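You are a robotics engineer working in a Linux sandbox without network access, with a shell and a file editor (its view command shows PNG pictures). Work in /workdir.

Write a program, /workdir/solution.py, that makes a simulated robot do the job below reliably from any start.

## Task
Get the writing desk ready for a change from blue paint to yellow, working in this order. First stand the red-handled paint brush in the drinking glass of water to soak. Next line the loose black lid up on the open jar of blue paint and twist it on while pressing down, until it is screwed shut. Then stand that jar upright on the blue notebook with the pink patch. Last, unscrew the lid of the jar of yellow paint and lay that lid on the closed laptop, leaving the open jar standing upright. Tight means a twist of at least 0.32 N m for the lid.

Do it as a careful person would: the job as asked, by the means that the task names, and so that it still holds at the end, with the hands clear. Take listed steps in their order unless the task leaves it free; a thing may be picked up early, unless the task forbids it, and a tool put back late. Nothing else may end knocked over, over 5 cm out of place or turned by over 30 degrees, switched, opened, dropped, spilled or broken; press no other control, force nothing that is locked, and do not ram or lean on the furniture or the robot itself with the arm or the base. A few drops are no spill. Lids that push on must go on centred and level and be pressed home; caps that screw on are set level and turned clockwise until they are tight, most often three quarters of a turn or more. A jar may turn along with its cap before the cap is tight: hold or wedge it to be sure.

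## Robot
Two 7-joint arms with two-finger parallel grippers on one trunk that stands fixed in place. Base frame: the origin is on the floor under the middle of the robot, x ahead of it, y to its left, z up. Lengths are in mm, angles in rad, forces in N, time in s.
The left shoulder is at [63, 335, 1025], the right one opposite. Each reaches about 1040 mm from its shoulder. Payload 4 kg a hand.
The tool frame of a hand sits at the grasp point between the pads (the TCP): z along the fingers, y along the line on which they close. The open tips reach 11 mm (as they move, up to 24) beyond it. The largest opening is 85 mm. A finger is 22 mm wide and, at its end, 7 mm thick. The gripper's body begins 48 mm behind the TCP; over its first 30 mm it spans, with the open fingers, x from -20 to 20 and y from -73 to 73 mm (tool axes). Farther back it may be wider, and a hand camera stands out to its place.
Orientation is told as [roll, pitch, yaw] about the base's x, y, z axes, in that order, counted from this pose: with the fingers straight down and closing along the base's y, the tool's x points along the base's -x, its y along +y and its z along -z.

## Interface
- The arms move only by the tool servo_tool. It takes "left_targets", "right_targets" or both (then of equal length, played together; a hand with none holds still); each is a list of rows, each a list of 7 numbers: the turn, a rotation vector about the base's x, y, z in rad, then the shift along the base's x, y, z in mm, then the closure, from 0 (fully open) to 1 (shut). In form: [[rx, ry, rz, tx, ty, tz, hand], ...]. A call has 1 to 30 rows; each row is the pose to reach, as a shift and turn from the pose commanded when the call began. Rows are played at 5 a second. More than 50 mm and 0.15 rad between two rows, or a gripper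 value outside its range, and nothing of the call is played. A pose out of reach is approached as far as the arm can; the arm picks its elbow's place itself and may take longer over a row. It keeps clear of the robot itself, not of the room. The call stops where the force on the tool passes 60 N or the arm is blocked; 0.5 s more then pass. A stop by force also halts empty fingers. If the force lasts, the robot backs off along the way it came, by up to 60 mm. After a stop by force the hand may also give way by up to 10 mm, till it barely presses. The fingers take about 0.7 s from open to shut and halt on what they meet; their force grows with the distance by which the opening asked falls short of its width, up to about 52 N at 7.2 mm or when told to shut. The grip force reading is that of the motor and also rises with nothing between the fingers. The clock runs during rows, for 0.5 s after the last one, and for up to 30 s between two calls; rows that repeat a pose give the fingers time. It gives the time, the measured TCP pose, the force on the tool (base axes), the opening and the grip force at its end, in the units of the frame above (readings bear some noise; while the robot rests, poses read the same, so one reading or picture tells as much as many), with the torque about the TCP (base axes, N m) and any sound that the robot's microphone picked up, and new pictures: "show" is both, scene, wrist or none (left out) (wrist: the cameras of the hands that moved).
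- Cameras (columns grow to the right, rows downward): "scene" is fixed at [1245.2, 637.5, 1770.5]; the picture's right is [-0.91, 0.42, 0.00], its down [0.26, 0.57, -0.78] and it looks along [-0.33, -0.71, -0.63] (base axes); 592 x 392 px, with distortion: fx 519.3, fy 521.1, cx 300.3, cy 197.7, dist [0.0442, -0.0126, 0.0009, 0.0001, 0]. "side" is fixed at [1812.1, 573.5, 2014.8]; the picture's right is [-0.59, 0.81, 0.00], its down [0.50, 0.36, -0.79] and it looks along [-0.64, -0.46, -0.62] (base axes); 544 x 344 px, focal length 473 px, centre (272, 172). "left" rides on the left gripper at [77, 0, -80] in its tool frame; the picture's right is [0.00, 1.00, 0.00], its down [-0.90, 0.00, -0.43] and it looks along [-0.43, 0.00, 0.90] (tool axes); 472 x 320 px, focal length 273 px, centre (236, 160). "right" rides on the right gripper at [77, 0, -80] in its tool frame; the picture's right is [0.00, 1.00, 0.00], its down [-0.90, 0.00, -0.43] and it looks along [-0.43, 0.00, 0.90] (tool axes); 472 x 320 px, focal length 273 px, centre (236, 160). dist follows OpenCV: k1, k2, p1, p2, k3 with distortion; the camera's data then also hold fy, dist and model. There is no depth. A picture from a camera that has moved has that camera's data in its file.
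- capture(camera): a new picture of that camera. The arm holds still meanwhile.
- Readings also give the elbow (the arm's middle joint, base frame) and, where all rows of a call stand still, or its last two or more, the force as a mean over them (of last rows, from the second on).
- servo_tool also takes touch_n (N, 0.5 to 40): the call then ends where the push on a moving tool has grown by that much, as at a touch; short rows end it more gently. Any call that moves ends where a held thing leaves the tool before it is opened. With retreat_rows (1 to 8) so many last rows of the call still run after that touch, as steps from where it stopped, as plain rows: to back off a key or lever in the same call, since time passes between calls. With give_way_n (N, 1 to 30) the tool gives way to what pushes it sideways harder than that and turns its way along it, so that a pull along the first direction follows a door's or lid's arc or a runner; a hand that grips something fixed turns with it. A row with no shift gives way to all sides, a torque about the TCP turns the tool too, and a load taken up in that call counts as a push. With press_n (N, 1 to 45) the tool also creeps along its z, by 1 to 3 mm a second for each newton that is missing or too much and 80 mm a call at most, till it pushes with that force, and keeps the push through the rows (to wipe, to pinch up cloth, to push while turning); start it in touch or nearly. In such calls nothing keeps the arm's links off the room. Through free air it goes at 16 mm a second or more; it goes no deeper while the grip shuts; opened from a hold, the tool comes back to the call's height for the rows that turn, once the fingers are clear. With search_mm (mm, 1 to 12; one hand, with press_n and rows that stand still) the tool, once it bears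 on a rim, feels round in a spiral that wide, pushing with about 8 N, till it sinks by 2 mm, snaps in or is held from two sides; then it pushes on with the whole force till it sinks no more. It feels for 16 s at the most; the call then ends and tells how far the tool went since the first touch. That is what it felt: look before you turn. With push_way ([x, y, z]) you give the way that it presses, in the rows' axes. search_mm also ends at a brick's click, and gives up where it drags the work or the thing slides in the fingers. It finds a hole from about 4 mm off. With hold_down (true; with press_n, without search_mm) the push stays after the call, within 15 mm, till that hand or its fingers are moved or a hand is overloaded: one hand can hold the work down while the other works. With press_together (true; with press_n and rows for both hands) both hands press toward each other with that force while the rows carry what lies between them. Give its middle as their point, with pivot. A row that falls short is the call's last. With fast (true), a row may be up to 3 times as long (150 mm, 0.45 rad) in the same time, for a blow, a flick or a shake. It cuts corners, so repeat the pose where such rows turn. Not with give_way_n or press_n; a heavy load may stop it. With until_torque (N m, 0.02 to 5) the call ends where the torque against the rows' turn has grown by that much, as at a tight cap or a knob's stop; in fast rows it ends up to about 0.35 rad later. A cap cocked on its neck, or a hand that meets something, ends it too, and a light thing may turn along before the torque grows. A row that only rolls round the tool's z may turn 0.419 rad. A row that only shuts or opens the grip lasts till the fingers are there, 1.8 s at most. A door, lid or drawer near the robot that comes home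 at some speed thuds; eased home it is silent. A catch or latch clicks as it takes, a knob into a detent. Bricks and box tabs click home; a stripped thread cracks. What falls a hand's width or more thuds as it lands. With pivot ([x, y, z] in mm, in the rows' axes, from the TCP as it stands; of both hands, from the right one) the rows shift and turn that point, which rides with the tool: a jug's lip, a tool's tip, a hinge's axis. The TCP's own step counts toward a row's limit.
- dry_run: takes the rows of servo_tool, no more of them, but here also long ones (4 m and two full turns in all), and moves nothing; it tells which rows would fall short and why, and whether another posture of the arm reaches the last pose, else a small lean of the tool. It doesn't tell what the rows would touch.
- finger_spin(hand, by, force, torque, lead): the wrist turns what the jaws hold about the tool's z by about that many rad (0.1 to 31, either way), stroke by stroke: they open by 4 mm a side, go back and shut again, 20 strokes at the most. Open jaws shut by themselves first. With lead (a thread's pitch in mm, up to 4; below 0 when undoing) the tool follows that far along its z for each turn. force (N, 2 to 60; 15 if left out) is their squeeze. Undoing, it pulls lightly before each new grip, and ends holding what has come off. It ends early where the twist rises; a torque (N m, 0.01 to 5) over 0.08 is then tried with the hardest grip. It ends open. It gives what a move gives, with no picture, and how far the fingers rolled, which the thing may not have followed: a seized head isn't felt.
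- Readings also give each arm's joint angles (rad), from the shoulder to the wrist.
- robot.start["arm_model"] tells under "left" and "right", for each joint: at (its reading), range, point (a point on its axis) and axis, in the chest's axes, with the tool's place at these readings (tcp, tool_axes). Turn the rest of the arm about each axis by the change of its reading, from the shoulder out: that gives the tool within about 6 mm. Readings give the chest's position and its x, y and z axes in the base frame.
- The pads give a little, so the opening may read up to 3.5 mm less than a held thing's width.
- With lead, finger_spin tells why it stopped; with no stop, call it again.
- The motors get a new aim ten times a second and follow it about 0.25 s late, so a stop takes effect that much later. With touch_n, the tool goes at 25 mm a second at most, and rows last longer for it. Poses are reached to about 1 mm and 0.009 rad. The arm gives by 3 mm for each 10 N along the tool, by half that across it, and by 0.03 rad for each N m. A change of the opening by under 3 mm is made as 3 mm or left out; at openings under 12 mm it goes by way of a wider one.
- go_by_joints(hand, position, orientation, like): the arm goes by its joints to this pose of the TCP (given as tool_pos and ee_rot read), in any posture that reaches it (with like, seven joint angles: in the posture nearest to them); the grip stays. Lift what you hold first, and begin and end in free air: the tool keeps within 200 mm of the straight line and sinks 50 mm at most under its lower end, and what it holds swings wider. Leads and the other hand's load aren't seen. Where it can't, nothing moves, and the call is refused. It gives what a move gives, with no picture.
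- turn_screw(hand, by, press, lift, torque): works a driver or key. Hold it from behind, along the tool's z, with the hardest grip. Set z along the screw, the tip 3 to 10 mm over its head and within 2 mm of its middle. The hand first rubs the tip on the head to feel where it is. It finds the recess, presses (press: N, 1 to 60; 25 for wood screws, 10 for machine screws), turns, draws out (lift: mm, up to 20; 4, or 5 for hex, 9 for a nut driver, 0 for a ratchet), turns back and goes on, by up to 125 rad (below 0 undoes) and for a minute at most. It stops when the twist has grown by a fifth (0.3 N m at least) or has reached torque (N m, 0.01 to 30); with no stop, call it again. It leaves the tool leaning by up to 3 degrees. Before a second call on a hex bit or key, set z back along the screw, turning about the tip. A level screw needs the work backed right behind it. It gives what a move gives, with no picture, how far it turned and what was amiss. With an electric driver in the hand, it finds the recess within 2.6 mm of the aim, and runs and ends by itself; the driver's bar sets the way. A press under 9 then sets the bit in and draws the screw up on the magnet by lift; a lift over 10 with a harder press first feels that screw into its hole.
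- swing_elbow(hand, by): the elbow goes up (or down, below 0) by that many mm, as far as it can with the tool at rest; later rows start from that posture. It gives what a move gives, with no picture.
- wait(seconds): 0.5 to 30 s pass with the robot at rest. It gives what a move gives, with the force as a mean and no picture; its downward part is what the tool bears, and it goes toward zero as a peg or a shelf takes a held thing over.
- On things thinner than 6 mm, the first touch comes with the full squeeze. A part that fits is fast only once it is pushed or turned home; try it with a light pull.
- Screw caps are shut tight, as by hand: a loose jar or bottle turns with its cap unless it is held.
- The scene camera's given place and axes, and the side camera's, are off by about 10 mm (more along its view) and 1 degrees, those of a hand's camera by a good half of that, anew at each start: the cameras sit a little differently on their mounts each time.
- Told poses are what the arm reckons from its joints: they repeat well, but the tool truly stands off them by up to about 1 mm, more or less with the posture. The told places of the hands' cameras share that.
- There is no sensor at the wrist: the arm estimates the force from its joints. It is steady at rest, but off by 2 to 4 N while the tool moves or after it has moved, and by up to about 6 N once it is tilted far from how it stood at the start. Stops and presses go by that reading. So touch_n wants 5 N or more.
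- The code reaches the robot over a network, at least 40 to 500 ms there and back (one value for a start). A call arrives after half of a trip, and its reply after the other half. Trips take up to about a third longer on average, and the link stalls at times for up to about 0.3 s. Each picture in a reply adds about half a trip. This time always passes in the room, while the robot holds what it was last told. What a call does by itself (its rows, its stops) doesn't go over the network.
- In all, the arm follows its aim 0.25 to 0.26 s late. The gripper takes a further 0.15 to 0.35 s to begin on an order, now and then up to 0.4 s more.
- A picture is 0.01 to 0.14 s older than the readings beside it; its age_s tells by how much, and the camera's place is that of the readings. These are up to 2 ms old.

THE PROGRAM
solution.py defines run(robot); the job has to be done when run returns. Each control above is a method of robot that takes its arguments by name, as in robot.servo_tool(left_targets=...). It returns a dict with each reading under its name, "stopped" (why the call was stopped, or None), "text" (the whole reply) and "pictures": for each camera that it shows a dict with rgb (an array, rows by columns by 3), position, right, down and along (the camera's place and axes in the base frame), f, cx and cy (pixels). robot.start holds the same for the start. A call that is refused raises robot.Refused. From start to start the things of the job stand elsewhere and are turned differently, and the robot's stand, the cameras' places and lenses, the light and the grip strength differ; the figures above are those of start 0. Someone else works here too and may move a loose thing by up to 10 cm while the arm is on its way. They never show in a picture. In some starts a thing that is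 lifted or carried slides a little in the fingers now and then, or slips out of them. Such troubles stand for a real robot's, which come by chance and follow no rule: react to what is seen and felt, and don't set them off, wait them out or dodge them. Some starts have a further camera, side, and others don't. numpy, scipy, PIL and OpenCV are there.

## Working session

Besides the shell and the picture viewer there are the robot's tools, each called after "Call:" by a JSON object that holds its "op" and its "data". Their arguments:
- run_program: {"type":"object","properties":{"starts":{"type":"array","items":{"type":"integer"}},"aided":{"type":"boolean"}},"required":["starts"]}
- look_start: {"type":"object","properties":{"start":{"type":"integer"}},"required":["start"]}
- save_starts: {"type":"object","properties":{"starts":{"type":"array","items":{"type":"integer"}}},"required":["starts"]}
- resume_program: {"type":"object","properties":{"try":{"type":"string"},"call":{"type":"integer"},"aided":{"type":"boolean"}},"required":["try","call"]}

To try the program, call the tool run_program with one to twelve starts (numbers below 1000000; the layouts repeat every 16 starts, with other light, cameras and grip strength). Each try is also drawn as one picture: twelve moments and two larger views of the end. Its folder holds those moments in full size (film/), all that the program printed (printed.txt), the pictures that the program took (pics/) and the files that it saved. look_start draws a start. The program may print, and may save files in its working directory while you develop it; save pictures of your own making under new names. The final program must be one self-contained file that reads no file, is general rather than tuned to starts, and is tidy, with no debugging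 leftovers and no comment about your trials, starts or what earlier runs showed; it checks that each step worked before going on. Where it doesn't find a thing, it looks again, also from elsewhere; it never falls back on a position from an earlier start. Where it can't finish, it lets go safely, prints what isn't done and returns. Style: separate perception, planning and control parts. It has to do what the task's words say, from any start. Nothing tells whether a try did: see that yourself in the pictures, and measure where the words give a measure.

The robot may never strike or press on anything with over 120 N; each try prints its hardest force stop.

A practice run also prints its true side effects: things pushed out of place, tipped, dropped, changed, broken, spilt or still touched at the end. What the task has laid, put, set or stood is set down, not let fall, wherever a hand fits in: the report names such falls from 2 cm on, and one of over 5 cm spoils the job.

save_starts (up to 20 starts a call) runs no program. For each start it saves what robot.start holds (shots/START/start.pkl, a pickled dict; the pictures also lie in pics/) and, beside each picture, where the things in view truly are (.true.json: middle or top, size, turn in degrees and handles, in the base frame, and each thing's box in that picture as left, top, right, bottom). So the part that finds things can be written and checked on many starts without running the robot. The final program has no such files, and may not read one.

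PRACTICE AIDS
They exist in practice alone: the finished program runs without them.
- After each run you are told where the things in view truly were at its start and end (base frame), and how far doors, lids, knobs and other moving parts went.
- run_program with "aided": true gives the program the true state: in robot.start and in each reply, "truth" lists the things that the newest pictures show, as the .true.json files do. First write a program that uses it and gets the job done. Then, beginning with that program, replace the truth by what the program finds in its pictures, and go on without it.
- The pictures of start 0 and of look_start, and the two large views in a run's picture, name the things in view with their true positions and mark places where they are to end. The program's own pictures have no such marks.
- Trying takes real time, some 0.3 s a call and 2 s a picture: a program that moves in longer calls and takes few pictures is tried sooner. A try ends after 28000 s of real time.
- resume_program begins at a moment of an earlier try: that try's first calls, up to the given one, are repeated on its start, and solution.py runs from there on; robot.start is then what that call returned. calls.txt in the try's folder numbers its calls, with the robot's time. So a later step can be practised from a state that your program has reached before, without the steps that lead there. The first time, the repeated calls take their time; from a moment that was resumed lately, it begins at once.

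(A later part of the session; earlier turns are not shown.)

Call:
{"op": "run_program", "data": {"starts": [6009,6016,6036,6055,6065,6091]}}

```text
start 6009: the program ran to its end; ended at 780 s after 403 calls; force stops 0; side effects: none; picture: runs/055_start6009/film.png
truly, at the start (base frame, mm): paint brush middle [504.0, -497.0, 776.0], turned -135.0 degrees; water glass top [755.0, -308.0, 770.0], turned 31.0 degrees; paint jar middle [875.0, -419.0, 795.0], turned 171.0 degrees; notebook middle [576.0, -506.0, 766.0], turned 138.0 degrees; paint jar middle [821.0, -198.0, 795.0], turned 135.0 degrees; laptop middle [1052.0, -98.0, 766.0], turned -53.0 degrees; desk lamp arm middle [657.0, -702.0, 1034.0], turned to -0.3 degrees (shut -10.0, open 80.0); desk lamp switch middle [633.0, -634.0, 795.0], turned to -0.0 degrees (shut 0.0, open 50.0); desk lamp middle [653.0, -660.0, 789.0], turned 135.0 degrees; potted snake plant middle [410.0, -812.0, 895.0], turned 135.0 degrees; desk lamp head middle [719.0, -646.0, 1223.0], turned to 0.0 degrees (shut -50.0, open 10.0); charm drawing middle [603.0, -843.0, 1009.0], turned 171.0 degrees; lid middle [651.0, -354.0, 769.0], turned 135.0 degrees; desk tray middle [721.0, -644.0, 783.0], turned 135.0 degrees; stone middle [340.0, -778.0, 807.0], turned 171.0 degrees; charm drawing middle [602.0, -843.0, 1145.0], turned 171.0 degrees
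truly, at the end (base frame, mm): paint brush middle [778.0, -330.0, 878.0], turned -124.0 degrees; water glass top [756.0, -309.0, 770.0], turned 32.0 degrees; paint jar middle [585.0, -494.0, 806.0], turned -133.0 degrees; notebook middle [576.0, -506.0, 766.0], turned 138.0 degrees; paint jar middle [822.0, -198.0, 795.0], turned 135.0 degrees; laptop middle [1052.0, -98.0, 766.0], turned -53.0 degrees; pin box middle [1039.0, -431.0, 1168.0], turned -135.0 degrees; sticker pack middle [1117.0, -354.0, 1178.0], turned -135.0 degrees; drinking glass middle [756.0, -309.0, 823.0], turned 32.0 degrees; woven desk mat middle [969.0, -241.0, 761.0], its own corners [[1349.0, -122.0, 761.0], [1094.0, 138.0, 761.0], [596.0, -350.0, 761.0], [848.0, -610.0, 761.0]], 100% lying open; lid middle [980.0, -60.0, 785.0], turned 46.0 degrees; bead box middle [1110.0, -361.0, 1294.0], turned -135.0 degrees; postcard pack middle [1029.0, -442.0, 1297.0], turned -135.0 degrees; greeting note middle [1124.0, -431.0, 960.0], turned -135.0 degrees; laptop lid middle [1051.0, -99.0, 775.0], turned to -0.0 degrees (shut 0.0, open 105.0); binder clip jaw middle [910.0, -555.0, 1139.0], turned to -0.0 degrees (shut 0.0, open 30.0)
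truly, parts that move: desk lamp arm turns from -10 (shut) to 80 (open) degrees: -0.3 at the start, -0.3 to -0.3 on the way, -0.3 at the end; desk lamp switch turns from 0 (shut) to 50 (open) degrees: -0 at the start, -0 to -0 on the way, -0 at the end; desk lamp head turns from -50 (shut) to 10 (open) degrees: 0 at the start, 0 to 0.1 on the way, 0.1 at the end; binder clip jaw turns from 0 (shut) to 30 (open) degrees: -0 at the start, -0 to -0 on the way, -0 at the end; binder clip jaw turns from 0 (shut) to 30 (open) degrees: -0 at the start, -0 to -0 on the way, -0 at the end; binder clip jaw turns from 0 (shut) to 30 (open) degrees: -0 at the start, -0 to -0 on the way, -0 at the end; laptop lid turns from 0 (shut) to 105 (open) degrees: -0 at the start, -0 to -0 on the way, -0 at the end; writing desk drawer slides from 0 (shut) to 270 (open) mm: 0 at the start, 0 to 0 on the way, 0 at the end
All steps are done.

start 6016: the program ran to its end; ended at 616 s after 344 calls; force stops 0; side effects: none; picture: runs/055_start6016/film.png
truly, at the start (base frame, mm): paint brush middle [469.0, -532.0, 776.0], turned -135.0 degrees; water glass top [742.0, -366.0, 770.0], turned 94.0 degrees; paint jar middle [815.0, -496.0, 795.0], turned -139.0 degrees; notebook middle [541.0, -541.0, 766.0], turned 138.0 degrees; paint jar middle [785.0, -234.0, 795.0], turned 135.0 degrees; laptop middle [1088.0, -288.0, 766.0], turned 46.0 degrees; desk lamp arm middle [621.0, -737.0, 1034.0], turned to -0.3 degrees (shut -10.0, open 80.0); lid middle [616.0, -389.0, 769.0], turned 134.0 degrees; desk lamp head middle [683.0, -682.0, 1223.0], turned to 0.0 degrees (shut -50.0, open 10.0); desk lamp switch middle [598.0, -670.0, 795.0], turned to -0.0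 degrees (shut 0.0, open 50.0); drinking glass middle [742.0, -366.0, 823.0], turned 94.0 degrees; knitted scarf middle [349.0, 177.0, 699.0], its own corners [[333.0, 95.0, 504.0], [515.0, 234.0, 557.0], [347.0, 238.0, 382.0], [291.0, 152.0, 388.0]], 12% lying open; desk lamp middle [617.0, -695.0, 789.0], turned 135.0 degrees; potted snake plant middle [375.0, -847.0, 895.0], turned 135.0 degrees
truly, at the end (base frame, mm): paint brush middle [761.0, -389.0, 878.0], turned -138.0 degrees; water glass top [742.0, -366.0, 770.0], turned 94.0 degrees; paint jar middle [544.0, -527.0, 806.0], turned -93.0 degrees; notebook middle [541.0, -541.0, 766.0], turned 138.0 degrees; paint jar middle [786.0, -233.0, 795.0], turned 135.0 degrees; laptop middle [1088.0, -288.0, 766.0], turned 46.0 degrees; pin box middle [1004.0, -467.0, 1168.0], turned -135.0 degrees; sticker pack middle [1082.0, -389.0, 1178.0], turned -135.0 degrees; drinking glass middle [742.0, -366.0, 823.0], turned 94.0 degrees; woven desk mat middle [934.0, -276.0, 761.0], its own corners [[1313.0, -157.0, 761.0], [1058.0, 103.0, 761.0], [560.0, -385.0, 761.0], [812.0, -645.0, 761.0]], 100% lying open; lid middle [1012.0, -323.0, 785.0], turned 65.0 degrees; bead box middle [1075.0, -396.0, 1294.0], turned -135.0 degrees; postcard pack middle [993.0, -477.0, 1297.0], turned -135.0 degrees; greeting note middle [1089.0, -466.0, 960.0], turned -135.0 degrees; binder clip jaw middle [875.0, -590.0, 1139.0], turned to -0.0 degrees (shut 0.0, open 30.0); brush pen middle [926.0, -578.0, 995.0], turned -135.0 degrees
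truly, parts that move: desk lamp arm turns from -10 (shut) to 80 (open) degrees: -0.3 at the start, -0.3 to -0.3 on the way, -0.3 at the end; desk lamp head turns from -50 (shut) to 10 (open) degrees: 0 at the start, 0 to 0.2 on the way, 0.2 at the end; desk lamp switch turns from 0 (shut) to 50 (open) degrees: -0 at the start, -0 to -0 on the way, -0 at the end; binder clip jaw turns from 0 (shut) to 30 (open) degrees: -0 at the start, -0 to -0 on the way, -0 at the end; binder clip jaw turns from 0 (shut) to 30 (open) degrees: -0 at the start, -0 to -0 on the way, -0 at the end; binder clip jaw turns from 0 (shut) to 30 (open) degrees: -0 at the start, -0 to -0 on the way, -0 at the end; binder clip jaw turns from 0 (shut) to 30 (open) degrees: -0 at the start, -0 to -0 on the way, -0 at the end; writing desk drawer slides from 0 (shut) to 270 (open) mm: 0 at the start, 0 to 0 on the way, 0 at the end
All steps are done.

start 6036: the program ran to its end; ended at 646 s after 371 calls; force stops 0; side effects: none; picture: runs/055_start6036/film.png
truly, at the start (base frame, mm): paint brush middle [504.0, -497.0, 776.0], turned -135.0 degrees; water glass top [776.0, -408.0, 770.0], turned -126.0 degrees; paint jar middle [897.0, -424.0, 795.0], turned 128.0 degrees; notebook middle [576.0, -506.0, 766.0], turned 138.0 degrees; paint jar middle [821.0, -198.0, 795.0], turned 135.0 degrees; laptop middle [1078.0, -109.0, 766.0], turned -19.0 degrees; desk lamp arm middle [657.0, -702.0, 1034.0], turned to -0.3 degrees (shut -10.0, open 80.0); desk lamp head middle [719.0, -646.0, 1223.0], turned to 0.0 degrees (shut -50.0, open 10.0); lid middle [651.0, -354.0, 769.0], turned 135.0 degrees; desk lamp switch middle [633.0, -634.0, 795.0], turned to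 -0.0 degrees (shut 0.0, open 50.0); potted snake plant middle [410.0, -812.0, 895.0], turned 135.0 degrees
truly, at the end (base frame, mm): paint brush middle [761.0, -429.0, 878.0], turned -125.0 degrees; water glass top [738.0, -409.0, 770.0], turned -125.0 degrees; paint jar middle [588.0, -494.0, 806.0], turned 144.0 degrees; notebook middle [576.0, -506.0, 766.0], turned 138.0 degrees; paint jar middle [820.0, -198.0, 795.0], turned 135.0 degrees; laptop middle [1078.0, -109.0, 766.0], turned -19.0 degrees; pin box middle [1039.0, -431.0, 1168.0], turned -135.0 degrees; sticker pack middle [1117.0, -354.0, 1178.0], turned -135.0 degrees; lid middle [978.0, -120.0, 785.0], turned 60.0 degrees; woven desk mat middle [969.0, -240.0, 761.0], its own corners [[1349.0, -122.0, 761.0], [1094.0, 138.0, 761.0], [595.0, -349.0, 761.0], [848.0, -610.0, 761.0]], 100% lying open; bead box middle [1110.0, -361.0, 1294.0], turned -135.0 degrees; postcard pack middle [1029.0, -442.0, 1297.0], turned -135.0 degrees; greeting note middle [1124.0, -431.0, 960.0], turned -135.0 degrees; drinking glass middle [739.0, -409.0, 824.0], turned -125.0 degrees; binder clip jaw middle [910.0, -555.0, 1139.0], turned to -0.0 degrees (shut 0.0, open 30.0); brush pen middle [962.0, -543.0, 995.0], turned -135.0 degrees
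truly, parts that move: desk lamp arm turns from -10 (shut) to 80 (open) degrees: -0.3 at the start, -0.3 to -0.3 on the way, -0.3 at the end; desk lamp head turns from -50 (shut) to 10 (open) degrees: 0 at the start, 0 to 0.2 on the way, 0.2 at the end; desk lamp switch turns from 0 (shut) to 50 (open) degrees: -0 at the start, -0 to -0 on the way, -0 at the end; binder clip jaw turns from 0 (shut) to 30 (open) degrees: -0 at the start, -0 to -0 on the way, -0 at the end; binder clip jaw turns from 0 (shut) to 30 (open) degrees: -0 at the start, -0 to -0 on the way, -0 at the end; binder clip jaw turns from 0 (shut) to 30 (open) degrees: -0 at the start, -0 to -0 on the way, -0 at the end; laptop lid turns from 0 (shut) to 105 (open) degrees: -0 at the start, -0 to -0 on the way, -0 at the end; writing desk drawer slides from 0 (shut) to 270 (open) mm: 0 at the start, 0 to 0 on the way, 0 at the end
All steps are done.

start 6055: the program ran to its end; ended at 470 s after 254 calls; force stops 0; side effects: none; picture: runs/055_start6055/film.png
truly, at the start (base frame, mm): paint brush middle [469.0, -532.0, 776.0], turned -135.0 degrees; water glass top [717.0, -436.0, 770.0], turned -21.0 degrees; paint jar middle [653.0, -311.0, 795.0], turned -152.0 degrees; notebook middle [541.0, -541.0, 766.0], turned 138.0 degrees; paint jar middle [785.0, -234.0, 795.0], turned 135.0 degrees; laptop middle [996.0, -317.0, 766.0], turned 53.0 degrees; desk lamp arm middle [621.0, -737.0, 1034.0], turned to -0.3 degrees (shut -10.0, open 80.0); lid middle [786.0, -234.0, 826.0], turned 135.0 degrees; desk lamp head middle [683.0, -682.0, 1223.0], turned to 0.0 degrees (shut -50.0, open 10.0); potted snake plant middle [375.0, -847.0, 895.0], turned 135.0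 degrees; knitted scarf middle [349.0, 177.0, 699.0], its own corners [[333.0, 95.0, 504.0], [515.0, 234.0, 557.0], [347.0, 238.0, 382.0], [291.0, 152.0, 388.0]], 12% lying open; window planter middle [106.0, -762.0, 915.0], turned 171.0 degrees; stone middle [305.0, -813.0, 807.0], turned 171.0 degrees; lid middle [615.0, -389.0, 769.0], turned 135.0 degrees; desk lamp switch middle [598.0, -670.0, 795.0], turned to -0.0 degrees (shut 0.0, open 50.0)
truly, at the end (base frame, mm): paint brush middle [739.0, -456.0, 878.0], turned -126.0 degrees; water glass top [717.0, -436.0, 770.0], turned -21.0 degrees; paint jar middle [555.0, -531.0, 806.0], turned -107.0 degrees; notebook middle [541.0, -541.0, 766.0], turned 138.0 degrees; paint jar middle [785.0, -233.0, 795.0], turned 135.0 degrees; laptop middle [996.0, -317.0, 766.0], turned 53.0 degrees; pin box middle [1004.0, -467.0, 1168.0], turned -135.0 degrees; sticker pack middle [1082.0, -389.0, 1178.0], turned -135.0 degrees; lid middle [894.0, -362.0, 784.0], turned 95.0 degrees; woven desk mat middle [934.0, -276.0, 761.0], its own corners [[1313.0, -157.0, 761.0], [1058.0, 103.0, 761.0], [558.0, -386.0, 761.0], [812.0, -645.0, 761.0]], 100% lying open; laptop lid middle [998.0, -319.0, 775.0], turned to -0.0 degrees (shut 0.0, open 105.0); drinking glass middle [717.0, -435.0, 823.0], turned -21.0 degrees; bead box middle [1075.0, -396.0, 1294.0], turned -135.0 degrees; postcard pack middle [993.0, -477.0, 1297.0], turned -135.0 degrees; greeting note middle [1089.0, -466.0, 960.0], turned -135.0 degrees; binder clip jaw middle [875.0, -590.0, 1139.0], turned to -0.0 degrees (shut 0.0, open 30.0)
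truly, parts that move: desk lamp arm turns from -10 (shut) to 80 (open) degrees: -0.3 at the start, -0.3 to -0.3 on the way, -0.3 at the end; desk lamp head turns from -50 (shut) to 10 (open) degrees: 0 at the start, 0 to 0.2 on the way, 0.2 at the end; desk lamp switch turns from 0 (shut) to 50 (open) degrees: -0 at the start, -0 to -0 on the way, -0 at the end; binder clip jaw turns from 0 (shut) to 30 (open) degrees: -0 at the start, -0 to -0 on the way, -0 at the end; binder clip jaw turns from 0 (shut) to 30 (open) degrees: -0 at the start, -0 to -0 on the way, -0 at the end; binder clip jaw turns from 0 (shut) to 30 (open) degrees: -0 at the start, -0 to -0 on the way, -0 at the end; binder clip jaw turns from 0 (shut) to 30 (open) degrees: -0 at the start, -0 to -0 on the way, -0 at the end; laptop lid turns from 0 (shut) to 105 (open) degrees: -0 at the start, -0 to -0 on the way, -0 at the end
All steps are done.

start 6065: the program ran to its end; ended at 624 s after 295 calls; force stops 0; side effects: none; picture: runs/055_start6065/film.png
truly, at the start (base frame, mm): paint brush middle [469.0, -532.0, 776.0], turned -135.0 degrees; water glass top [822.0, -355.0, 770.0], turned -57.0 degrees; paint jar middle [872.0, -442.0, 795.0], turned 55.0 degrees; notebook middle [541.0, -541.0, 766.0], turned 138.0 degrees; paint jar middle [786.0, -234.0, 795.0], turned 135.0 degrees; laptop middle [1021.0, -124.0, 766.0], turned -55.0 degrees; desk lamp arm middle [621.0, -737.0, 1034.0], turned to -0.3 degrees (shut -10.0, open 80.0); desk lamp head middle [683.0, -682.0, 1223.0], turned to 0.0 degrees (shut -50.0, open 10.0); lid middle [616.0, -390.0, 769.0], turned 133.0 degrees; desk lamp switch middle [598.0, -670.0, 795.0], turned to -0.0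 degrees (shut 0.0, open 50.0); charm drawing middle [567.0, -878.0, 1145.0], turned 171.0 degrees; lid middle [786.0, -235.0, 826.0], turned 135.0 degrees; potted snake plant middle [375.0, -847.0, 895.0], turned 135.0 degrees; charm drawing middle [568.0, -878.0, 1009.0], turned 171.0 degrees
truly, at the end (base frame, mm): paint brush middle [847.0, -370.0, 878.0], turned -121.0 degrees; water glass top [822.0, -355.0, 770.0], turned -57.0 degrees; paint jar middle [547.0, -512.0, 806.0], turned 49.0 degrees; notebook middle [541.0, -541.0, 766.0], turned 138.0 degrees; paint jar middle [786.0, -233.0, 795.0], turned 135.0 degrees; laptop middle [1021.0, -124.0, 766.0], turned -55.0 degrees; drinking glass middle [822.0, -355.0, 823.0], turned -57.0 degrees; pin box middle [1004.0, -467.0, 1168.0], turned -135.0 degrees; sticker pack middle [1082.0, -389.0, 1178.0], turned -135.0 degrees; woven desk mat middle [934.0, -276.0, 761.0], its own corners [[1313.0, -157.0, 761.0], [1058.0, 103.0, 761.0], [558.0, -385.0, 761.0], [812.0, -645.0, 761.0]], 100% lying open; lid middle [923.0, -76.0, 785.0], turned 56.0 degrees; bead box middle [1075.0, -396.0, 1294.0], turned -135.0 degrees; postcard pack middle [993.0, -477.0, 1297.0], turned -135.0 degrees; greeting note middle [1089.0, -466.0, 960.0], turned -135.0 degrees; laptop lid middle [1019.0, -126.0, 775.0], turned to -0.0 degrees (shut 0.0, open 105.0); binder clip jaw middle [875.0, -590.0, 1139.0], turned to -0.0 degrees (shut 0.0, open 30.0)
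truly, parts that move: desk lamp arm turns from -10 (shut) to 80 (open) degrees: -0.3 at the start, -0.3 to -0.3 on the way, -0.3 at the end; desk lamp head turns from -50 (shut) to 10 (open) degrees: 0 at the start, 0 to 0.1 on the way, 0.1 at the end; desk lamp switch turns from 0 (shut) to 50 (open) degrees: -0 at the start, -0 to -0 on the way, -0 at the end; binder clip jaw turns from 0 (shut) to 30 (open) degrees: -0 at the start, -0 to -0 on the way, -0 at the end; binder clip jaw turns from 0 (shut) to 30 (open) degrees: -0 at the start, -0 to -0 on the way, -0 at the end; binder clip jaw turns from 0 (shut) to 30 (open) degrees: -0 at the start, -0 to -0 on the way, -0 at the end; laptop lid turns from 0 (shut) to 105 (open) degrees: -0 at the start, -0 to -0 on the way, -0 at the end; binder clip jaw turns from 0 (shut) to 30 (open) degrees: -0 at the start, -0 to -0 on the way, -0 at the end
All steps are done.

start 6091: the program ran to its end; ended at 547 s after 315 calls; force stops 0; side effects: none; picture: runs/055_start6091/film.png
truly, at the start (base frame, mm): paint brush middle [469.0, -532.0, 776.0], turned -135.0 degrees; water glass top [733.0, -358.0, 770.0], turned 47.0 degrees; paint jar middle [809.0, -474.0, 795.0], turned -35.0 degrees; notebook middle [541.0, -541.0, 766.0], turned 138.0 degrees; paint jar middle [785.0, -234.0, 795.0], turned 135.0 degrees; laptop middle [1012.0, -129.0, 766.0], turned 150.0 degrees; desk lamp arm middle [621.0, -737.0, 1034.0], turned to -0.3 degrees (shut -10.0, open 80.0); potted snake plant middle [375.0, -847.0, 895.0], turned 135.0 degrees; stone middle [305.0, -813.0, 807.0], turned 171.0 degrees; lid middle [616.0, -389.0, 769.0], turned 134.0 degrees; window planter middle [106.0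, -762.0, 915.0], turned 171.0 degrees; knitted scarf middle [349.0, 177.0, 699.0], its own corners [[333.0, 95.0, 504.0], [515.0, 234.0, 557.0], [347.0, 238.0, 382.0], [291.0, 152.0, 388.0]], 12% lying open; desk lamp middle [617.0, -695.0, 789.0], turned 135.0 degrees; desk lamp head middle [683.0, -682.0, 1223.0], turned to 0.0 degrees (shut -50.0, open 10.0); charm drawing middle [568.0, -878.0, 1009.0], turned 171.0 degrees; charm drawing middle [567.0, -878.0, 1145.0], turned 171.0 degrees
truly, at the end (base frame, mm): paint brush middle [749.0, -382.0, 878.0], turned -137.0 degrees; water glass top [733.0, -358.0, 770.0], turned 47.0 degrees; paint jar middle [549.0, -531.0, 806.0], turned -32.0 degrees; notebook middle [541.0, -541.0, 766.0], turned 138.0 degrees; paint jar middle [785.0, -235.0, 795.0], turned 134.0 degrees; laptop middle [1012.0, -129.0, 766.0], turned 150.0 degrees; pin box middle [1004.0, -467.0, 1168.0], turned -135.0 degrees; sticker pack middle [1082.0, -389.0, 1178.0], turned -135.0 degrees; drinking glass middle [733.0, -358.0, 823.0], turned 47.0 degrees; lid middle [903.0, -116.0, 785.0], turned 114.0 degrees; woven desk mat middle [934.0, -276.0, 761.0], its own corners [[1313.0, -157.0, 761.0], [1058.0, 103.0, 761.0], [558.0, -386.0, 761.0], [812.0, -645.0, 761.0]], 100% lying open; bead box middle [1075.0, -396.0, 1294.0], turned -135.0 degrees; laptop lid middle [1013.0, -128.0, 775.0], turned to -0.0 degrees (shut 0.0, open 105.0); postcard pack middle [993.0, -477.0, 1297.0], turned -135.0 degrees; greeting note middle [1089.0, -466.0, 960.0], turned -135.0 degrees; binder clip jaw middle [875.0, -590.0, 1139.0], turned to -0.0 degrees (shut 0.0, open 30.0)
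truly, parts that move: desk lamp arm turns from -10 (shut) to 80 (open) degrees: -0.3 at the start, -0.3 to -0.3 on the way, -0.3 at the end; desk lamp head turns from -50 (shut) to 10 (open) degrees: 0 at the start, 0 to 0.1 on the way, 0.1 at the end; binder clip jaw turns from 0 (shut) to 30 (open) degrees: -0 at the start, -0 to -0 on the way, -0 at the end; binder clip jaw turns from 0 (shut) to 30 (open) degrees: -0 at the start, -0 to -0 on the way, -0 at the end; laptop lid turns from 0 (shut) to 105 (open) degrees: -0 at the start, -0 to -0 on the way, -0 at the end; desk lamp switch turns from 0 (shut) to 50 (open) degrees: -0 at the start, -0 to -0 on the way, -0 at the end; binder clip jaw turns from 0 (shut) to 30 (open) degrees: -0 at the start, -0 to -0 on the way, -0 at the end; binder clip jaw turns from 0 (shut) to 30 (open) degrees: -0 at the start, -0 to -0 on the way, -0 at the end
All steps are done.
```

```bash
cd /workdir; cmp solution.py dev/final_v4.py && echo same; ls runs/055_start6036/film | head -20
```

```text
same
00_0s.png
01_31s.png
02_65s.png
03_99s.png
04_128s.png
05_160s.png
06_209s.png
07_263s.png
08_329s.png
09_437s.png
10_540s.png
11_646s.png
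```

View /workdir/runs/055_start6036/film.png

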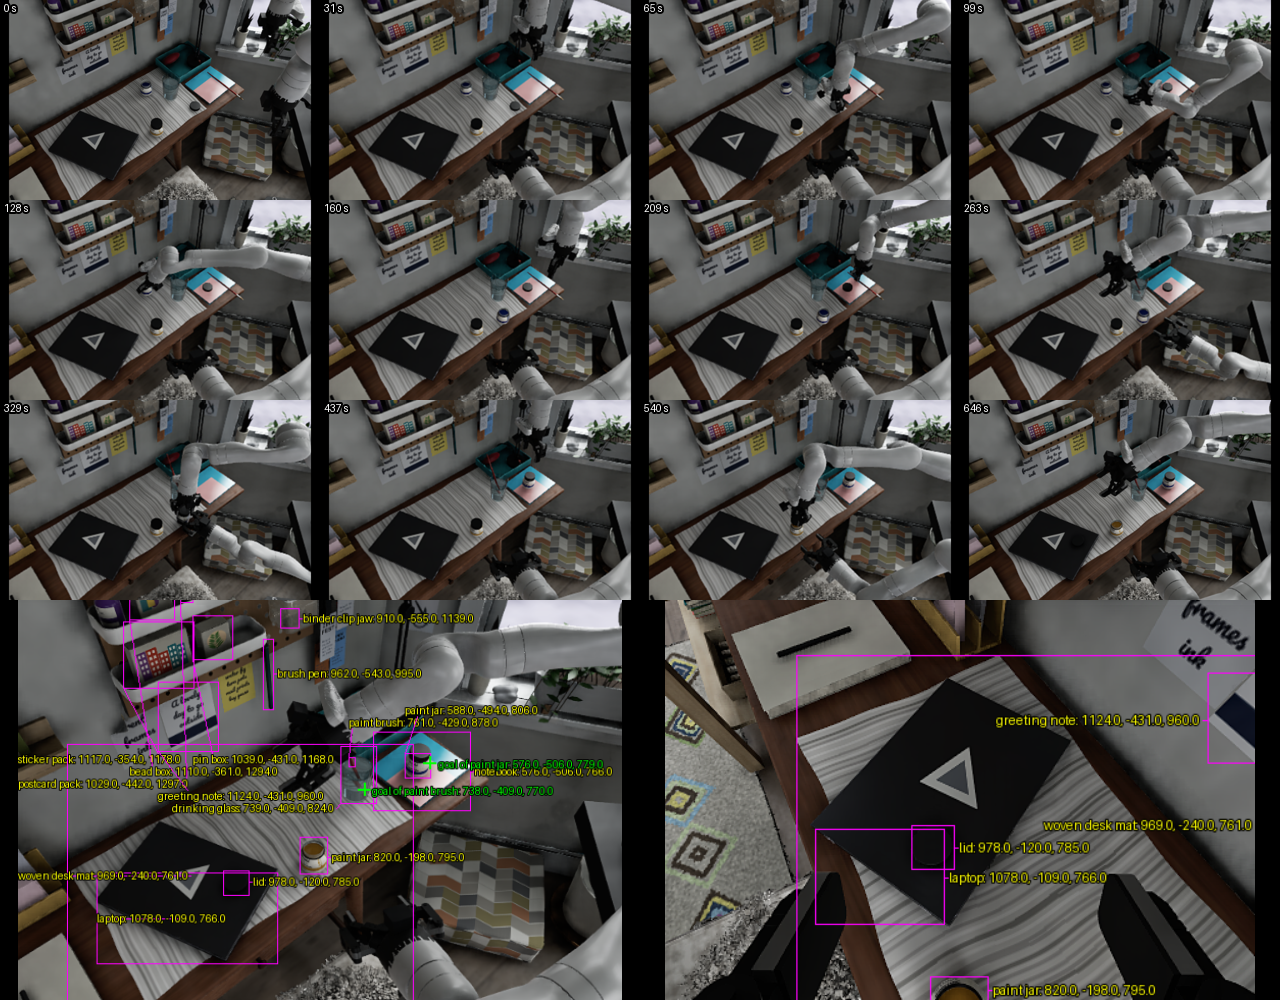

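Call:
{"op": "run_program", "data": {"starts": [6105,6122,6140,6157,6163,6190]}}

```text
start 6105: the program ran to its end; ended at 786 s after 436 calls; force stops 0; side effects: none; picture: runs/056_start6105/film.png
truly, at the start (base frame, mm): paint brush middle [504.0, -497.0, 776.0], turned -135.0 degrees; paint jar middle [875.0, -419.0, 795.0], turned 171.0 degrees; notebook middle [576.0, -506.0, 766.0], turned 138.0 degrees; paint jar middle [821.0, -198.0, 795.0], turned 135.0 degrees; laptop middle [1052.0, -98.0, 766.0], turned -53.0 degrees; desk lamp arm middle [657.0, -702.0, 1034.0], turned to -0.3 degrees (shut -10.0, open 80.0); desk lamp switch middle [633.0, -634.0, 795.0], turned to -0.0 degrees (shut 0.0, open 50.0); potted snake plant middle [410.0, -812.0, 895.0], turned 135.0 degrees; charm drawing middle [603.0, -843.0, 1009.0], turned 171.0 degrees; desk lamp middle [653.0, -660.0, 789.0], turned 135.0 degrees; stone middle [340.0, -778.0, 807.0], turned 171.0 degrees; desk lamp head middle [719.0, -646.0, 1223.0], turned to 0.0 degrees (shut -50.0, open 10.0); charm drawing middle [602.0, -843.0, 1145.0], turned 171.0 degrees; lid middle [651.0, -354.0, 769.0], turned 135.0 degrees; desk tray middle [721.0, -644.0, 783.0], turned 135.0 degrees; window planter middle [141.0, -726.0, 915.0], turned 171.0 degrees
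truly, at the end (base frame, mm): paint brush middle [776.0, -329.0, 878.0], turned -129.0 degrees; water glass top [755.0, -308.0, 770.0], turned 31.0 degrees; paint jar middle [583.0, -495.0, 806.0], turned -135.0 degrees; notebook middle [576.0, -506.0, 766.0], turned 138.0 degrees; paint jar middle [820.0, -202.0, 795.0], turned 131.0 degrees; laptop middle [1052.0, -98.0, 766.0], turned -53.0 degrees; pin box middle [1039.0, -431.0, 1168.0], turned -135.0 degrees; sticker pack middle [1117.0, -354.0, 1178.0], turned -135.0 degrees; drinking glass middle [755.0, -308.0, 824.0], turned 31.0 degrees; lid middle [975.0, -67.0, 785.0], turned 93.0 degrees; woven desk mat middle [969.0, -241.0, 761.0], its own corners [[1349.0, -122.0, 761.0], [1094.0, 138.0, 761.0], [593.0, -351.0, 761.0], [848.0, -610.0, 761.0]], 100% lying open; bead box middle [1110.0, -361.0, 1294.0], turned -135.0 degrees; postcard pack middle [1029.0, -442.0, 1297.0], turned -135.0 degrees; binder clip jaw middle [910.0, -555.0, 1139.0], turned to -0.0 degrees (shut 0.0, open 30.0); greeting note middle [1124.0, -431.0, 960.0], turned -135.0 degrees; laptop lid middle [1051.0, -99.0, 775.0], turned to -0.0 degrees (shut 0.0, open 105.0)
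truly, parts that move: desk lamp arm turns from -10 (shut) to 80 (open) degrees: -0.3 at the start, -0.3 to -0.3 on the way, -0.3 at the end; desk lamp switch turns from 0 (shut) to 50 (open) degrees: -0 at the start, -0 to -0 on the way, -0 at the end; desk lamp head turns from -50 (shut) to 10 (open) degrees: 0 at the start, 0 to 0.2 on the way, 0.2 at the end; binder clip jaw turns from 0 (shut) to 30 (open) degrees: -0 at the start, -0 to -0 on the way, -0 at the end; binder clip jaw turns from 0 (shut) to 30 (open) degrees: -0 at the start, -0 to -0 on the way, -0 at the end; binder clip jaw turns from 0 (shut) to 30 (open) degrees: -0 at the start, -0 to -0 on the way, -0 at the end; binder clip jaw turns from 0 (shut) to 30 (open) degrees: -0 at the start, -0 to -0 on the way, -0 at the end; laptop lid turns from 0 (shut) to 105 (open) degrees: -0 at the start, -0 to -0 on the way, -0 at the end
While trying to lay the yellow jar's lid on the laptop: the lid has slipped.
All steps are done.

start 6122: the program ran to its end; ended at 606 s after 312 calls; force stops 0; side effects: none; picture: runs/056_start6122/film.png
truly, at the start (base frame, mm): paint brush middle [469.0, -532.0, 776.0], turned -135.0 degrees; water glass top [914.0, -375.0, 770.0], turned 160.0 degrees; paint jar middle [740.0, -367.0, 795.0], turned -153.0 degrees; notebook middle [541.0, -541.0, 766.0], turned 138.0 degrees; paint jar middle [786.0, -234.0, 795.0], turned 135.0 degrees; laptop middle [1119.0, -180.0, 766.0], turned -60.0 degrees; desk lamp arm middle [621.0, -737.0, 1034.0], turned to -0.3 degrees (shut -10.0, open 80.0); desk lamp head middle [683.0, -682.0, 1223.0], turned to 0.0 degrees (shut -50.0, open 10.0); desk lamp switch middle [598.0, -670.0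, 795.0], turned to -0.0 degrees (shut 0.0, open 50.0); lid middle [616.0, -389.0, 768.0], turned 134.0 degrees; potted snake plant middle [375.0, -847.0, 895.0], turned 135.0 degrees; stone middle [305.0, -813.0, 807.0], turned 171.0 degrees; charm drawing middle [568.0, -878.0, 1009.0], turned 171.0 degrees; desk lamp middle [617.0, -695.0, 789.0], turned 135.0 degrees; knitted scarf middle [349.0, 177.0, 699.0], its own corners [[333.0, 95.0, 504.0], [515.0, 234.0, 557.0], [347.0, 238.0, 382.0], [291.0, 152.0, 388.0]], 12% lying open
truly, at the end (base frame, mm): paint brush middle [943.0, -376.0, 878.0], turned -96.0 degrees; water glass top [914.0, -375.0, 770.0], turned 160.0 degrees; paint jar middle [545.0, -529.0, 806.0], turned -120.0 degrees; notebook middle [541.0, -541.0, 766.0], turned 138.0 degrees; paint jar middle [784.0, -236.0, 795.0], turned 133.0 degrees; laptop middle [1119.0, -180.0, 766.0], turned -60.0 degrees; pin box middle [1004.0, -467.0, 1168.0], turned -135.0 degrees; sticker pack middle [1082.0, -389.0, 1178.0], turned -135.0 degrees; drinking glass middle [913.0, -375.0, 823.0], turned 160.0 degrees; woven desk mat middle [934.0, -276.0, 761.0], its own corners [[1313.0, -157.0, 761.0], [1058.0, 103.0, 761.0], [571.0, -386.0, 761.0], [812.0, -645.0, 761.0]], 100% lying open; bead box middle [1075.0, -396.0, 1294.0], turned -135.0 degrees; postcard pack middle [993.0, -477.0, 1297.0], turned -135.0 degrees; lid middle [1042.0, -140.0, 785.0], turned 37.0 degrees; greeting note middle [1089.0, -466.0, 960.0], turned -135.0 degrees; binder clip jaw middle [875.0, -590.0, 1139.0], turned to -0.0 degrees (shut 0.0, open 30.0); brush pen middle [926.0, -578.0, 995.0], turned -135.0 degrees
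truly, parts that move: desk lamp arm turns from -10 (shut) to 80 (open) degrees: -0.3 at the start, -0.3 to -0.3 on the way, -0.3 at the end; desk lamp head turns from -50 (shut) to 10 (open) degrees: 0 at the start, 0 to 0.1 on the way, 0.1 at the end; desk lamp switch turns from 0 (shut) to 50 (open) degrees: -0 at the start, -0 to -0 on the way, -0 at the end; binder clip jaw turns from 0 (shut) to 30 (open) degrees: -0 at the start, -0 to -0 on the way, -0 at the end; binder clip jaw turns from 0 (shut) to 30 (open) degrees: -0 at the start, -0 to -0 on the way, -0 at the end; binder clip jaw turns from 0 (shut) to 30 (open) degrees: -0 at the start, -0 to -0 on the way, -0 at the end; binder clip jaw turns from 0 (shut) to 30 (open) degrees: -0 at the start, -0 to -0 on the way, -0 at the end; writing desk drawer slides from 0 (shut) to 270 (open) mm: 0 at the start, 0 to 0 on the way, 0 at the end
All steps are done.

start 6140: the program ran to its end; ended at 562 s after 279 calls; force stops 0; side effects: none; picture: runs/056_start6140/film.png
truly, at the start (base frame, mm): paint brush middle [469.0, -532.0, 776.0], turned -135.0 degrees; water glass top [795.0, -489.0, 770.0], turned 68.0 degrees; paint jar middle [712.0, -301.0, 795.0], turned -48.0 degrees; notebook middle [541.0, -541.0, 766.0], turned 138.0 degrees; paint jar middle [785.0, -234.0, 795.0], turned 135.0 degrees; laptop middle [1077.0, -141.0, 766.0], turned 47.0 degrees; desk lamp arm middle [621.0, -737.0, 1034.0], turned to -0.3 degrees (shut -10.0, open 80.0); desk lamp head middle [683.0, -682.0, 1223.0], turned to 0.0 degrees (shut -50.0, open 10.0); lid middle [615.0, -389.0, 769.0], turned 135.0 degrees; desk lamp switch middle [598.0, -670.0, 795.0], turned to -0.0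 degrees (shut 0.0, open 50.0); charm drawing middle [567.0, -878.0, 1145.0], turned 171.0 degrees; potted snake plant middle [375.0, -847.0, 895.0], turned 135.0 degrees; knitted scarf middle [349.0, 177.0, 699.0], its own corners [[333.0, 95.0, 504.0], [515.0, 234.0, 557.0], [347.0, 238.0, 382.0], [291.0, 152.0, 388.0]], 12% lying open; charm drawing middle [568.0, -878.0, 1009.0], turned 171.0 degrees
truly, at the end (base frame, mm): paint brush middle [809.0, -515.0, 878.0], turned -164.0 degrees; water glass top [795.0, -489.0, 770.0], turned 68.0 degrees; paint jar middle [546.0, -530.0, 806.0], turned -34.0 degrees; notebook middle [541.0, -541.0, 766.0], turned 138.0 degrees; paint jar middle [786.0, -235.0, 795.0], turned 135.0 degrees; laptop middle [1077.0, -141.0, 766.0], turned 47.0 degrees; pin box middle [1004.0, -467.0, 1168.0], turned -135.0 degrees; sticker pack middle [1082.0, -389.0, 1178.0], turned -135.0 degrees; woven desk mat middle [935.0, -276.0, 761.0], its own corners [[1313.0, -157.0, 761.0], [1058.0, 103.0, 761.0], [569.0, -378.0, 761.0], [812.0, -645.0, 761.0]], 100% lying open; lid middle [1014.0, -185.0, 784.0], turned 33.0 degrees; bead box middle [1075.0, -396.0, 1294.0], turned -135.0 degrees; postcard pack middle [993.0, -477.0, 1297.0], turned -135.0 degrees; greeting note middle [1089.0, -466.0, 960.0], turned -135.0 degrees; binder clip jaw middle [875.0, -590.0, 1139.0], turned to -0.0 degrees (shut 0.0, open 30.0); brush pen middle [926.0, -578.0, 995.0], turned -135.0 degrees; drinking glass middle [796.0, -489.0, 823.0], turned 68.0 degrees
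truly, parts that move: desk lamp arm turns from -10 (shut) to 80 (open) degrees: -0.3 at the start, -0.3 to -0.3 on the way, -0.3 at the end; desk lamp head turns from -50 (shut) to 10 (open) degrees: 0 at the start, 0 to 0.1 on the way, 0.1 at the end; desk lamp switch turns from 0 (shut) to 50 (open) degrees: -0 at the start, -0 to -0 on the way, -0 at the end; binder clip jaw turns from 0 (shut) to 30 (open) degrees: -0 at the start, -0 to -0 on the way, -0 at the end; binder clip jaw turns from 0 (shut) to 30 (open) degrees: -0 at the start, -0 to -0 on the way, -0 at the end; binder clip jaw turns from 0 (shut) to 30 (open) degrees: -0 at the start, -0 to -0 on the way, -0 at the end; binder clip jaw turns from 0 (shut) to 30 (open) degrees: -0 at the start, -0 to -0 on the way, -0 at the end; binder clip jaw turns from 0 (shut) to 30 (open) degrees: -0 at the start, -0 to -0 on the way, -0 at the end
All steps are done.

start 6157: the program ran to its end; ended at 563 s after 294 calls; force stops 0; side effects: none; picture: runs/056_start6157/film.png
truly, at the start (base frame, mm): paint brush middle [504.0, -497.0, 776.0], turned -135.0 degrees; water glass top [832.0, -457.0, 770.0], turned 35.0 degrees; paint jar middle [868.0, -256.0, 795.0], turned -49.0 degrees; notebook middle [576.0, -506.0, 766.0], turned 138.0 degrees; paint jar middle [821.0, -198.0, 795.0], turned 135.0 degrees; laptop middle [1040.0, -141.0, 766.0], turned 137.0 degrees; desk lamp arm middle [657.0, -702.0, 1034.0], turned to -0.3 degrees (shut -10.0, open 80.0); desk lamp head middle [719.0, -646.0, 1223.0], turned to 0.0 degrees (shut -50.0, open 10.0); potted snake plant middle [410.0, -812.0, 895.0], turned 135.0 degrees; charm drawing middle [602.0, -843.0, 1145.0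], turned 171.0 degrees; charm drawing middle [603.0, -843.0, 1009.0], turned 171.0 degrees; knitted scarf middle [385.0, 213.0, 699.0], its own corners [[368.0, 130.0, 504.0], [550.0, 269.0, 557.0], [382.0, 273.0, 382.0], [326.0, 187.0, 388.0]], 12% lying open; stone middle [340.0, -778.0, 807.0], turned 171.0 degrees; desk lamp switch middle [633.0, -634.0, 795.0], turned to -0.0 degrees (shut 0.0, open 50.0); window planter middle [141.0, -726.0, 915.0], turned 171.0 degrees; desk lamp middle [653.0, -660.0, 789.0], turned 135.0 degrees
truly, at the end (base frame, mm): paint brush middle [842.0, -485.0, 878.0], turned -116.0 degrees; water glass top [832.0, -457.0, 770.0], turned 35.0 degrees; paint jar middle [591.0, -495.0, 806.0], turned -18.0 degrees; notebook middle [576.0, -506.0, 766.0], turned 138.0 degrees; paint jar middle [820.0, -199.0, 795.0], turned 134.0 degrees; laptop middle [1040.0, -141.0, 766.0], turned 136.0 degrees; pin box middle [1039.0, -431.0, 1168.0], turned -135.0 degrees; sticker pack middle [1117.0, -354.0, 1178.0], turned -135.0 degrees; lid middle [936.0, -121.0, 785.0], turned 55.0 degrees; woven desk mat middle [969.0, -241.0, 761.0], its own corners [[1348.0, -122.0, 761.0], [1094.0, 138.0, 761.0], [593.0, -351.0, 761.0], [848.0, -610.0, 761.0]], 100% lying open; laptop lid middle [1042.0, -139.0, 775.0], turned to -0.0 degrees (shut 0.0, open 105.0); bead box middle [1110.0, -361.0, 1294.0], turned -135.0 degrees; postcard pack middle [1029.0, -442.0, 1297.0], turned -135.0 degrees; greeting note middle [1124.0, -431.0, 960.0], turned -135.0 degrees; binder clip jaw middle [910.0, -555.0, 1139.0], turned to -0.0 degrees (shut 0.0, open 30.0); brush pen middle [962.0, -543.0, 995.0], turned -135.0 degrees
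truly, parts that move: desk lamp arm turns from -10 (shut) to 80 (open) degrees: -0.3 at the start, -0.3 to -0.3 on the way, -0.3 at the end; desk lamp head turns from -50 (shut) to 10 (open) degrees: 0 at the start, 0 to 0.2 on the way, 0.2 at the end; desk lamp switch turns from 0 (shut) to 50 (open) degrees: -0 at the start, -0 to -0 on the way, -0 at the end; binder clip jaw turns from 0 (shut) to 30 (open) degrees: -0 at the start, -0 to -0 on the way, -0 at the end; laptop lid turns from 0 (shut) to 105 (open) degrees: -0 at the start, -0 to -0 on the way, -0 at the end; binder clip jaw turns from 0 (shut) to 30 (open) degrees: -0 at the start, -0 to -0 on the way, -0 at the end; binder clip jaw turns from 0 (shut) to 30 (open) degrees: -0 at the start, -0 to -0 on the way, -0 at the end; binder clip jaw turns from 0 (shut) to 30 (open) degrees: -0 at the start, -0 to -0 on the way, -0 at the end
All steps are done.

start 6163: the program ran to its end; ended at 647 s after 287 calls; force stops 0; side effects: none; picture: runs/056_start6163/film.png
truly, at the start (base frame, mm): paint brush middle [433.0, -497.0, 776.0], turned -135.0 degrees; water glass top [825.0, -371.0, 770.0], turned -179.0 degrees; paint jar middle [675.0, -250.0, 795.0], turned 116.0 degrees; notebook middle [506.0, -506.0, 766.0], turned 138.0 degrees; paint jar middle [750.0, -199.0, 795.0], turned 135.0 degrees; laptop middle [1048.0, -127.0, 766.0], turned -52.0 degrees; desk lamp arm middle [586.0, -702.0, 1034.0], turned to -0.3 degrees (shut -10.0, open 80.0); desk lamp head middle [648.0, -646.0, 1223.0], turned to 0.0 degrees (shut -50.0, open 10.0); lid middle [581.0, -354.0, 769.0], turned 134.0 degrees; desk lamp switch middle [562.0, -634.0, 795.0], turned to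 -0.0 degrees (shut 0.0, open 50.0); desk lamp middle [582.0, -660.0, 789.0], turned 135.0 degrees; binder clip jaw middle [817.0, -578.0, 1139.0], turned to -0.0 degrees (shut 0.0, open 30.0); knitted scarf middle [314.0, 213.0, 699.0], its own corners [[298.0, 130.0, 504.0], [480.0, 269.0, 557.0], [312.0, 273.0, 382.0], [256.0, 187.0, 388.0]], 12% lying open; fair pass middle [764.0, -658.0, 1250.0], turned -135.0 degrees; fair pass middle [742.0, -706.0, 1220.0], turned -135.0 degrees; binder clip jaw middle [839.0, -555.0, 1139.0], turned to -0.0 degrees (shut 0.0, open 30.0)
truly, at the end (base frame, mm): paint brush middle [854.0, -377.0, 878.0], turned -101.0 degrees; water glass top [825.0, -371.0, 770.0], turned -179.0 degrees; paint jar middle [509.0, -500.0, 806.0], turned 142.0 degrees; notebook middle [506.0, -506.0, 766.0], turned 138.0 degrees; paint jar middle [750.0, -199.0, 795.0], turned 136.0 degrees; laptop middle [1048.0, -127.0, 766.0], turned -52.0 degrees; pin box middle [969.0, -431.0, 1168.0], turned -135.0 degrees; sticker pack middle [1047.0, -354.0, 1178.0], turned -135.0 degrees; drinking glass middle [825.0, -371.0, 823.0], turned -179.0 degrees; woven desk mat middle [898.0, -240.0, 761.0], its own corners [[1278.0, -122.0, 761.0], [1023.0, 138.0, 761.0], [523.0, -350.0, 761.0], [777.0, -610.0, 761.0]], 100% lying open; lid middle [939.0, -89.0, 785.0], turned 106.0 degrees; bead box middle [1039.0, -361.0, 1294.0], turned -135.0 degrees; postcard pack middle [958.0, -442.0, 1297.0], turned -135.0 degrees; greeting note middle [1053.0, -431.0, 960.0], turned -135.0 degrees; binder clip jaw middle [839.0, -555.0, 1139.0], turned to -0.0 degrees (shut 0.0, open 30.0); brush pen middle [891.0, -543.0, 995.0], turned -135.0 degrees
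truly, parts that move: desk lamp arm turns from -10 (shut) to 80 (open) degrees: -0.3 at the start, -0.3 to -0.3 on the way, -0.3 at the end; desk lamp head turns from -50 (shut) to 10 (open) degrees: 0 at the start, 0 to 0.3 on the way, 0.3 at the end; desk lamp switch turns from 0 (shut) to 50 (open) degrees: -0 at the start, -0 to -0 on the way, -0 at the end; binder clip jaw turns from 0 (shut) to 30 (open) degrees: -0 at the start, -0 to -0 on the way, -0 at the end; binder clip jaw turns from 0 (shut) to 30 (open) degrees: -0 at the start, -0 to -0 on the way, -0 at the end; binder clip jaw turns from 0 (shut) to 30 (open) degrees: -0 at the start, -0 to -0 on the way, -0 at the end; binder clip jaw turns from 0 (shut) to 30 (open) degrees: -0 at the start, -0 to -0 on the way, -0 at the end; writing desk drawer slides from 0 (shut) to 270 (open) mm: 0 at the start, 0 to 0 on the way, 0 at the end
All steps are done.

start 6190: the program ran to its end; ended at 528 s after 290 calls; force stops 0; side effects: none; picture: runs/056_start6190/film.png
truly, at the start (base frame, mm): paint brush middle [433.0, -497.0, 776.0], turned -135.0 degrees; water glass top [758.0, -417.0, 770.0], turned -11.0 degrees; paint jar middle [862.0, -319.0, 795.0], turned 171.0 degrees; notebook middle [506.0, -506.0, 766.0], turned 138.0 degrees; paint jar middle [750.0, -198.0, 795.0], turned 135.0 degrees; laptop middle [1032.0, -171.0, 766.0], turned -57.0 degrees; desk lamp arm middle [586.0, -702.0, 1034.0], turned to -0.3 degrees (shut -10.0, open 80.0); desk lamp switch middle [562.0, -634.0, 795.0], turned to -0.0 degrees (shut 0.0, open 50.0); desk lamp head middle [648.0, -646.0, 1223.0], turned to 0.0 degrees (shut -50.0, open 10.0); desk lamp middle [582.0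, -660.0, 789.0], turned 135.0 degrees; desk tray middle [650.0, -644.0, 783.0], turned 135.0 degrees; lid middle [580.0, -354.0, 769.0], turned 134.0 degrees; charm drawing middle [533.0, -843.0, 1009.0], turned 171.0 degrees; binder clip jaw middle [817.0, -578.0, 1139.0], turned to -0.0 degrees (shut 0.0, open 30.0); fair pass middle [742.0, -706.0, 1220.0], turned -135.0 degrees; glasses case middle [720.0, -656.0, 784.0], turned 139.0 degrees
truly, at the end (base frame, mm): paint brush middle [785.0, -428.0, 878.0], turned -113.0 degrees; water glass top [758.0, -417.0, 770.0], turned -11.0 degrees; paint jar middle [514.0, -489.0, 806.0], turned 138.0 degrees; notebook middle [506.0, -506.0, 766.0], turned 138.0 degrees; paint jar middle [750.0, -199.0, 795.0], turned 134.0 degrees; laptop middle [1032.0, -171.0, 766.0], turned -57.0 degrees; pin box middle [969.0, -431.0, 1168.0], turned -135.0 degrees; sticker pack middle [1047.0, -354.0, 1178.0], turned -135.0 degrees; lid middle [938.0, -132.0, 784.0], turned 75.0 degrees; woven desk mat middle [899.0, -241.0, 761.0], its own corners [[1278.0, -122.0, 761.0], [1023.0, 138.0, 761.0], [522.0, -350.0, 761.0], [777.0, -610.0, 761.0]], 100% lying open; drinking glass middle [758.0, -417.0, 823.0], turned -11.0 degrees; bead box middle [1039.0, -361.0, 1294.0], turned -135.0 degrees; postcard pack middle [958.0, -442.0, 1297.0], turned -135.0 degrees; greeting note middle [1053.0, -431.0, 960.0], turned -135.0 degrees; binder clip jaw middle [839.0, -555.0, 1139.0], turned to -0.0 degrees (shut 0.0, open 30.0); binder clip middle [842.0, -558.0, 1135.0], turned 135.0 degrees
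truly, parts that move: desk lamp arm turns from -10 (shut) to 80 (open) degrees: -0.3 at the start, -0.3 to -0.3 on the way, -0.3 at the end; desk lamp switch turns from 0 (shut) to 50 (open) degrees: -0 at the start, -0 to -0 on the way, -0 at the end; desk lamp head turns from -50 (shut) to 10 (open) degrees: 0 at the start, 0 to 0.1 on the way, 0.1 at the end; binder clip jaw turns from 0 (shut) to 30 (open) degrees: -0 at the start, -0 to -0 on the way, -0 at the end; binder clip jaw turns from 0 (shut) to 30 (open) degrees: -0 at the start, -0 to -0 on the way, -0 at the end; binder clip jaw turns from 0 (shut) to 30 (open) degrees: -0 at the start, -0 to -0 on the way, -0 at the end; binder clip jaw turns from 0 (shut) to 30 (open) degrees: -0 at the start, -0 to -0 on the way, -0 at the end; laptop lid turns from 0 (shut) to 105 (open) degrees: -0 at the start, -0 to -0 on the way, -0 at the end
All steps are done.
```

```bash
cd /workdir; cmp solution.py dev/final_v4.py && echo same; cat runs/056_start6105/printed.txt; wc -l runs/056_start6105/calls.txt; sed -n 255,345p runs/056_start6105/calls.txt | cut -c1-150
```

```text
same
While trying to lay the yellow jar's lid on the laptop: the lid has slipped.
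All steps are done.
436 runs/056_start6105/calls.txt
255 476.4 s servo_tool
256 476.5 s capture
257 478.5 s servo_tool
258 478.6 s capture
259 481.6 s servo_tool
260 481.7 s capture
261 483.2 s servo_tool
262 483.4 s capture
263 484.8 s servo_tool
264 485.0 s capture
265 488.5 s servo_tool
266 491.8 s servo_tool
267 493.2 s servo_tool
268 495.2 s servo_tool
269 495.4 s capture
270 497.9 s servo_tool
271 500.1 s servo_tool
272 500.2 s capture
273 501.5 s servo_tool
274 506.0 s servo_tool
275 507.6 s servo_tool
276 509.7 s servo_tool
277 511.2 s servo_tool
278 512.2 s servo_tool
279 513.2 s servo_tool
280 514.0 s servo_tool
281 515.9 s servo_tool
282 518.0 s servo_tool
283 520.9 s servo_tool
284 522.1 s servo_tool
285 522.9 s servo_tool
286 524.9 s servo_tool
287 526.8 s servo_tool
288 529.3 s servo_tool
289 530.8 s servo_tool
290 531.6 s servo_tool
291 533.6 s servo_tool
292 535.2 s servo_tool
293 537.7 s servo_tool
294 539.1 s servo_tool
295 540.0 s servo_tool
296 541.8 s servo_tool
297 542.8 s servo_tool
298 544.9 s servo_tool
299 547.4 s servo_tool
300 549.0 s servo_tool
301 549.9 s servo_tool
302 551.7 s servo_tool
303 553.8 s servo_tool
304 556.4 s servo_tool
305 558.0 s servo_tool
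306 558.9 s servo_tool
307 560.7 s servo_tool
308 562.8 s servo_tool
309 565.3 s servo_tool
310 566.7 s servo_tool
311 567.5 s servo_tool
312 569.4 s servo_tool
313 571.3 s servo_tool
314 573.8 s servo_tool
315 577.8 s servo_tool
316 579.2 s servo_tool
317 581.5 s servo_tool
318 584.0 s servo_tool
319 585.1 s servo_tool
320 589.2 s servo_tool
321 590.1 s servo_tool
322 590.9 s servo_tool
323 592.0 s servo_tool
324 593.4 s servo_tool
325 595.6 s servo_tool
326 596.7 s servo_tool
327 599.2 s servo_tool
328 601.0 s servo_tool
329 604.0 s servo_tool
330 607.7 s servo_tool
331 609.7 s go_by_joints
332 610.5 s servo_tool
333 610.6 s capture
334 613.2 s servo_tool
335 613.3 s capture
336 617.6 s servo_tool
337 617.8 s capture
338 619.6 s servo_tool
339 619.8 s capture
340 622.8 s servo_tool
341 623.0 s capture
342 625.1 s servo_tool
343 625.2 s capture
344 626.7 s servo_tool
345 626.8 s capture
```

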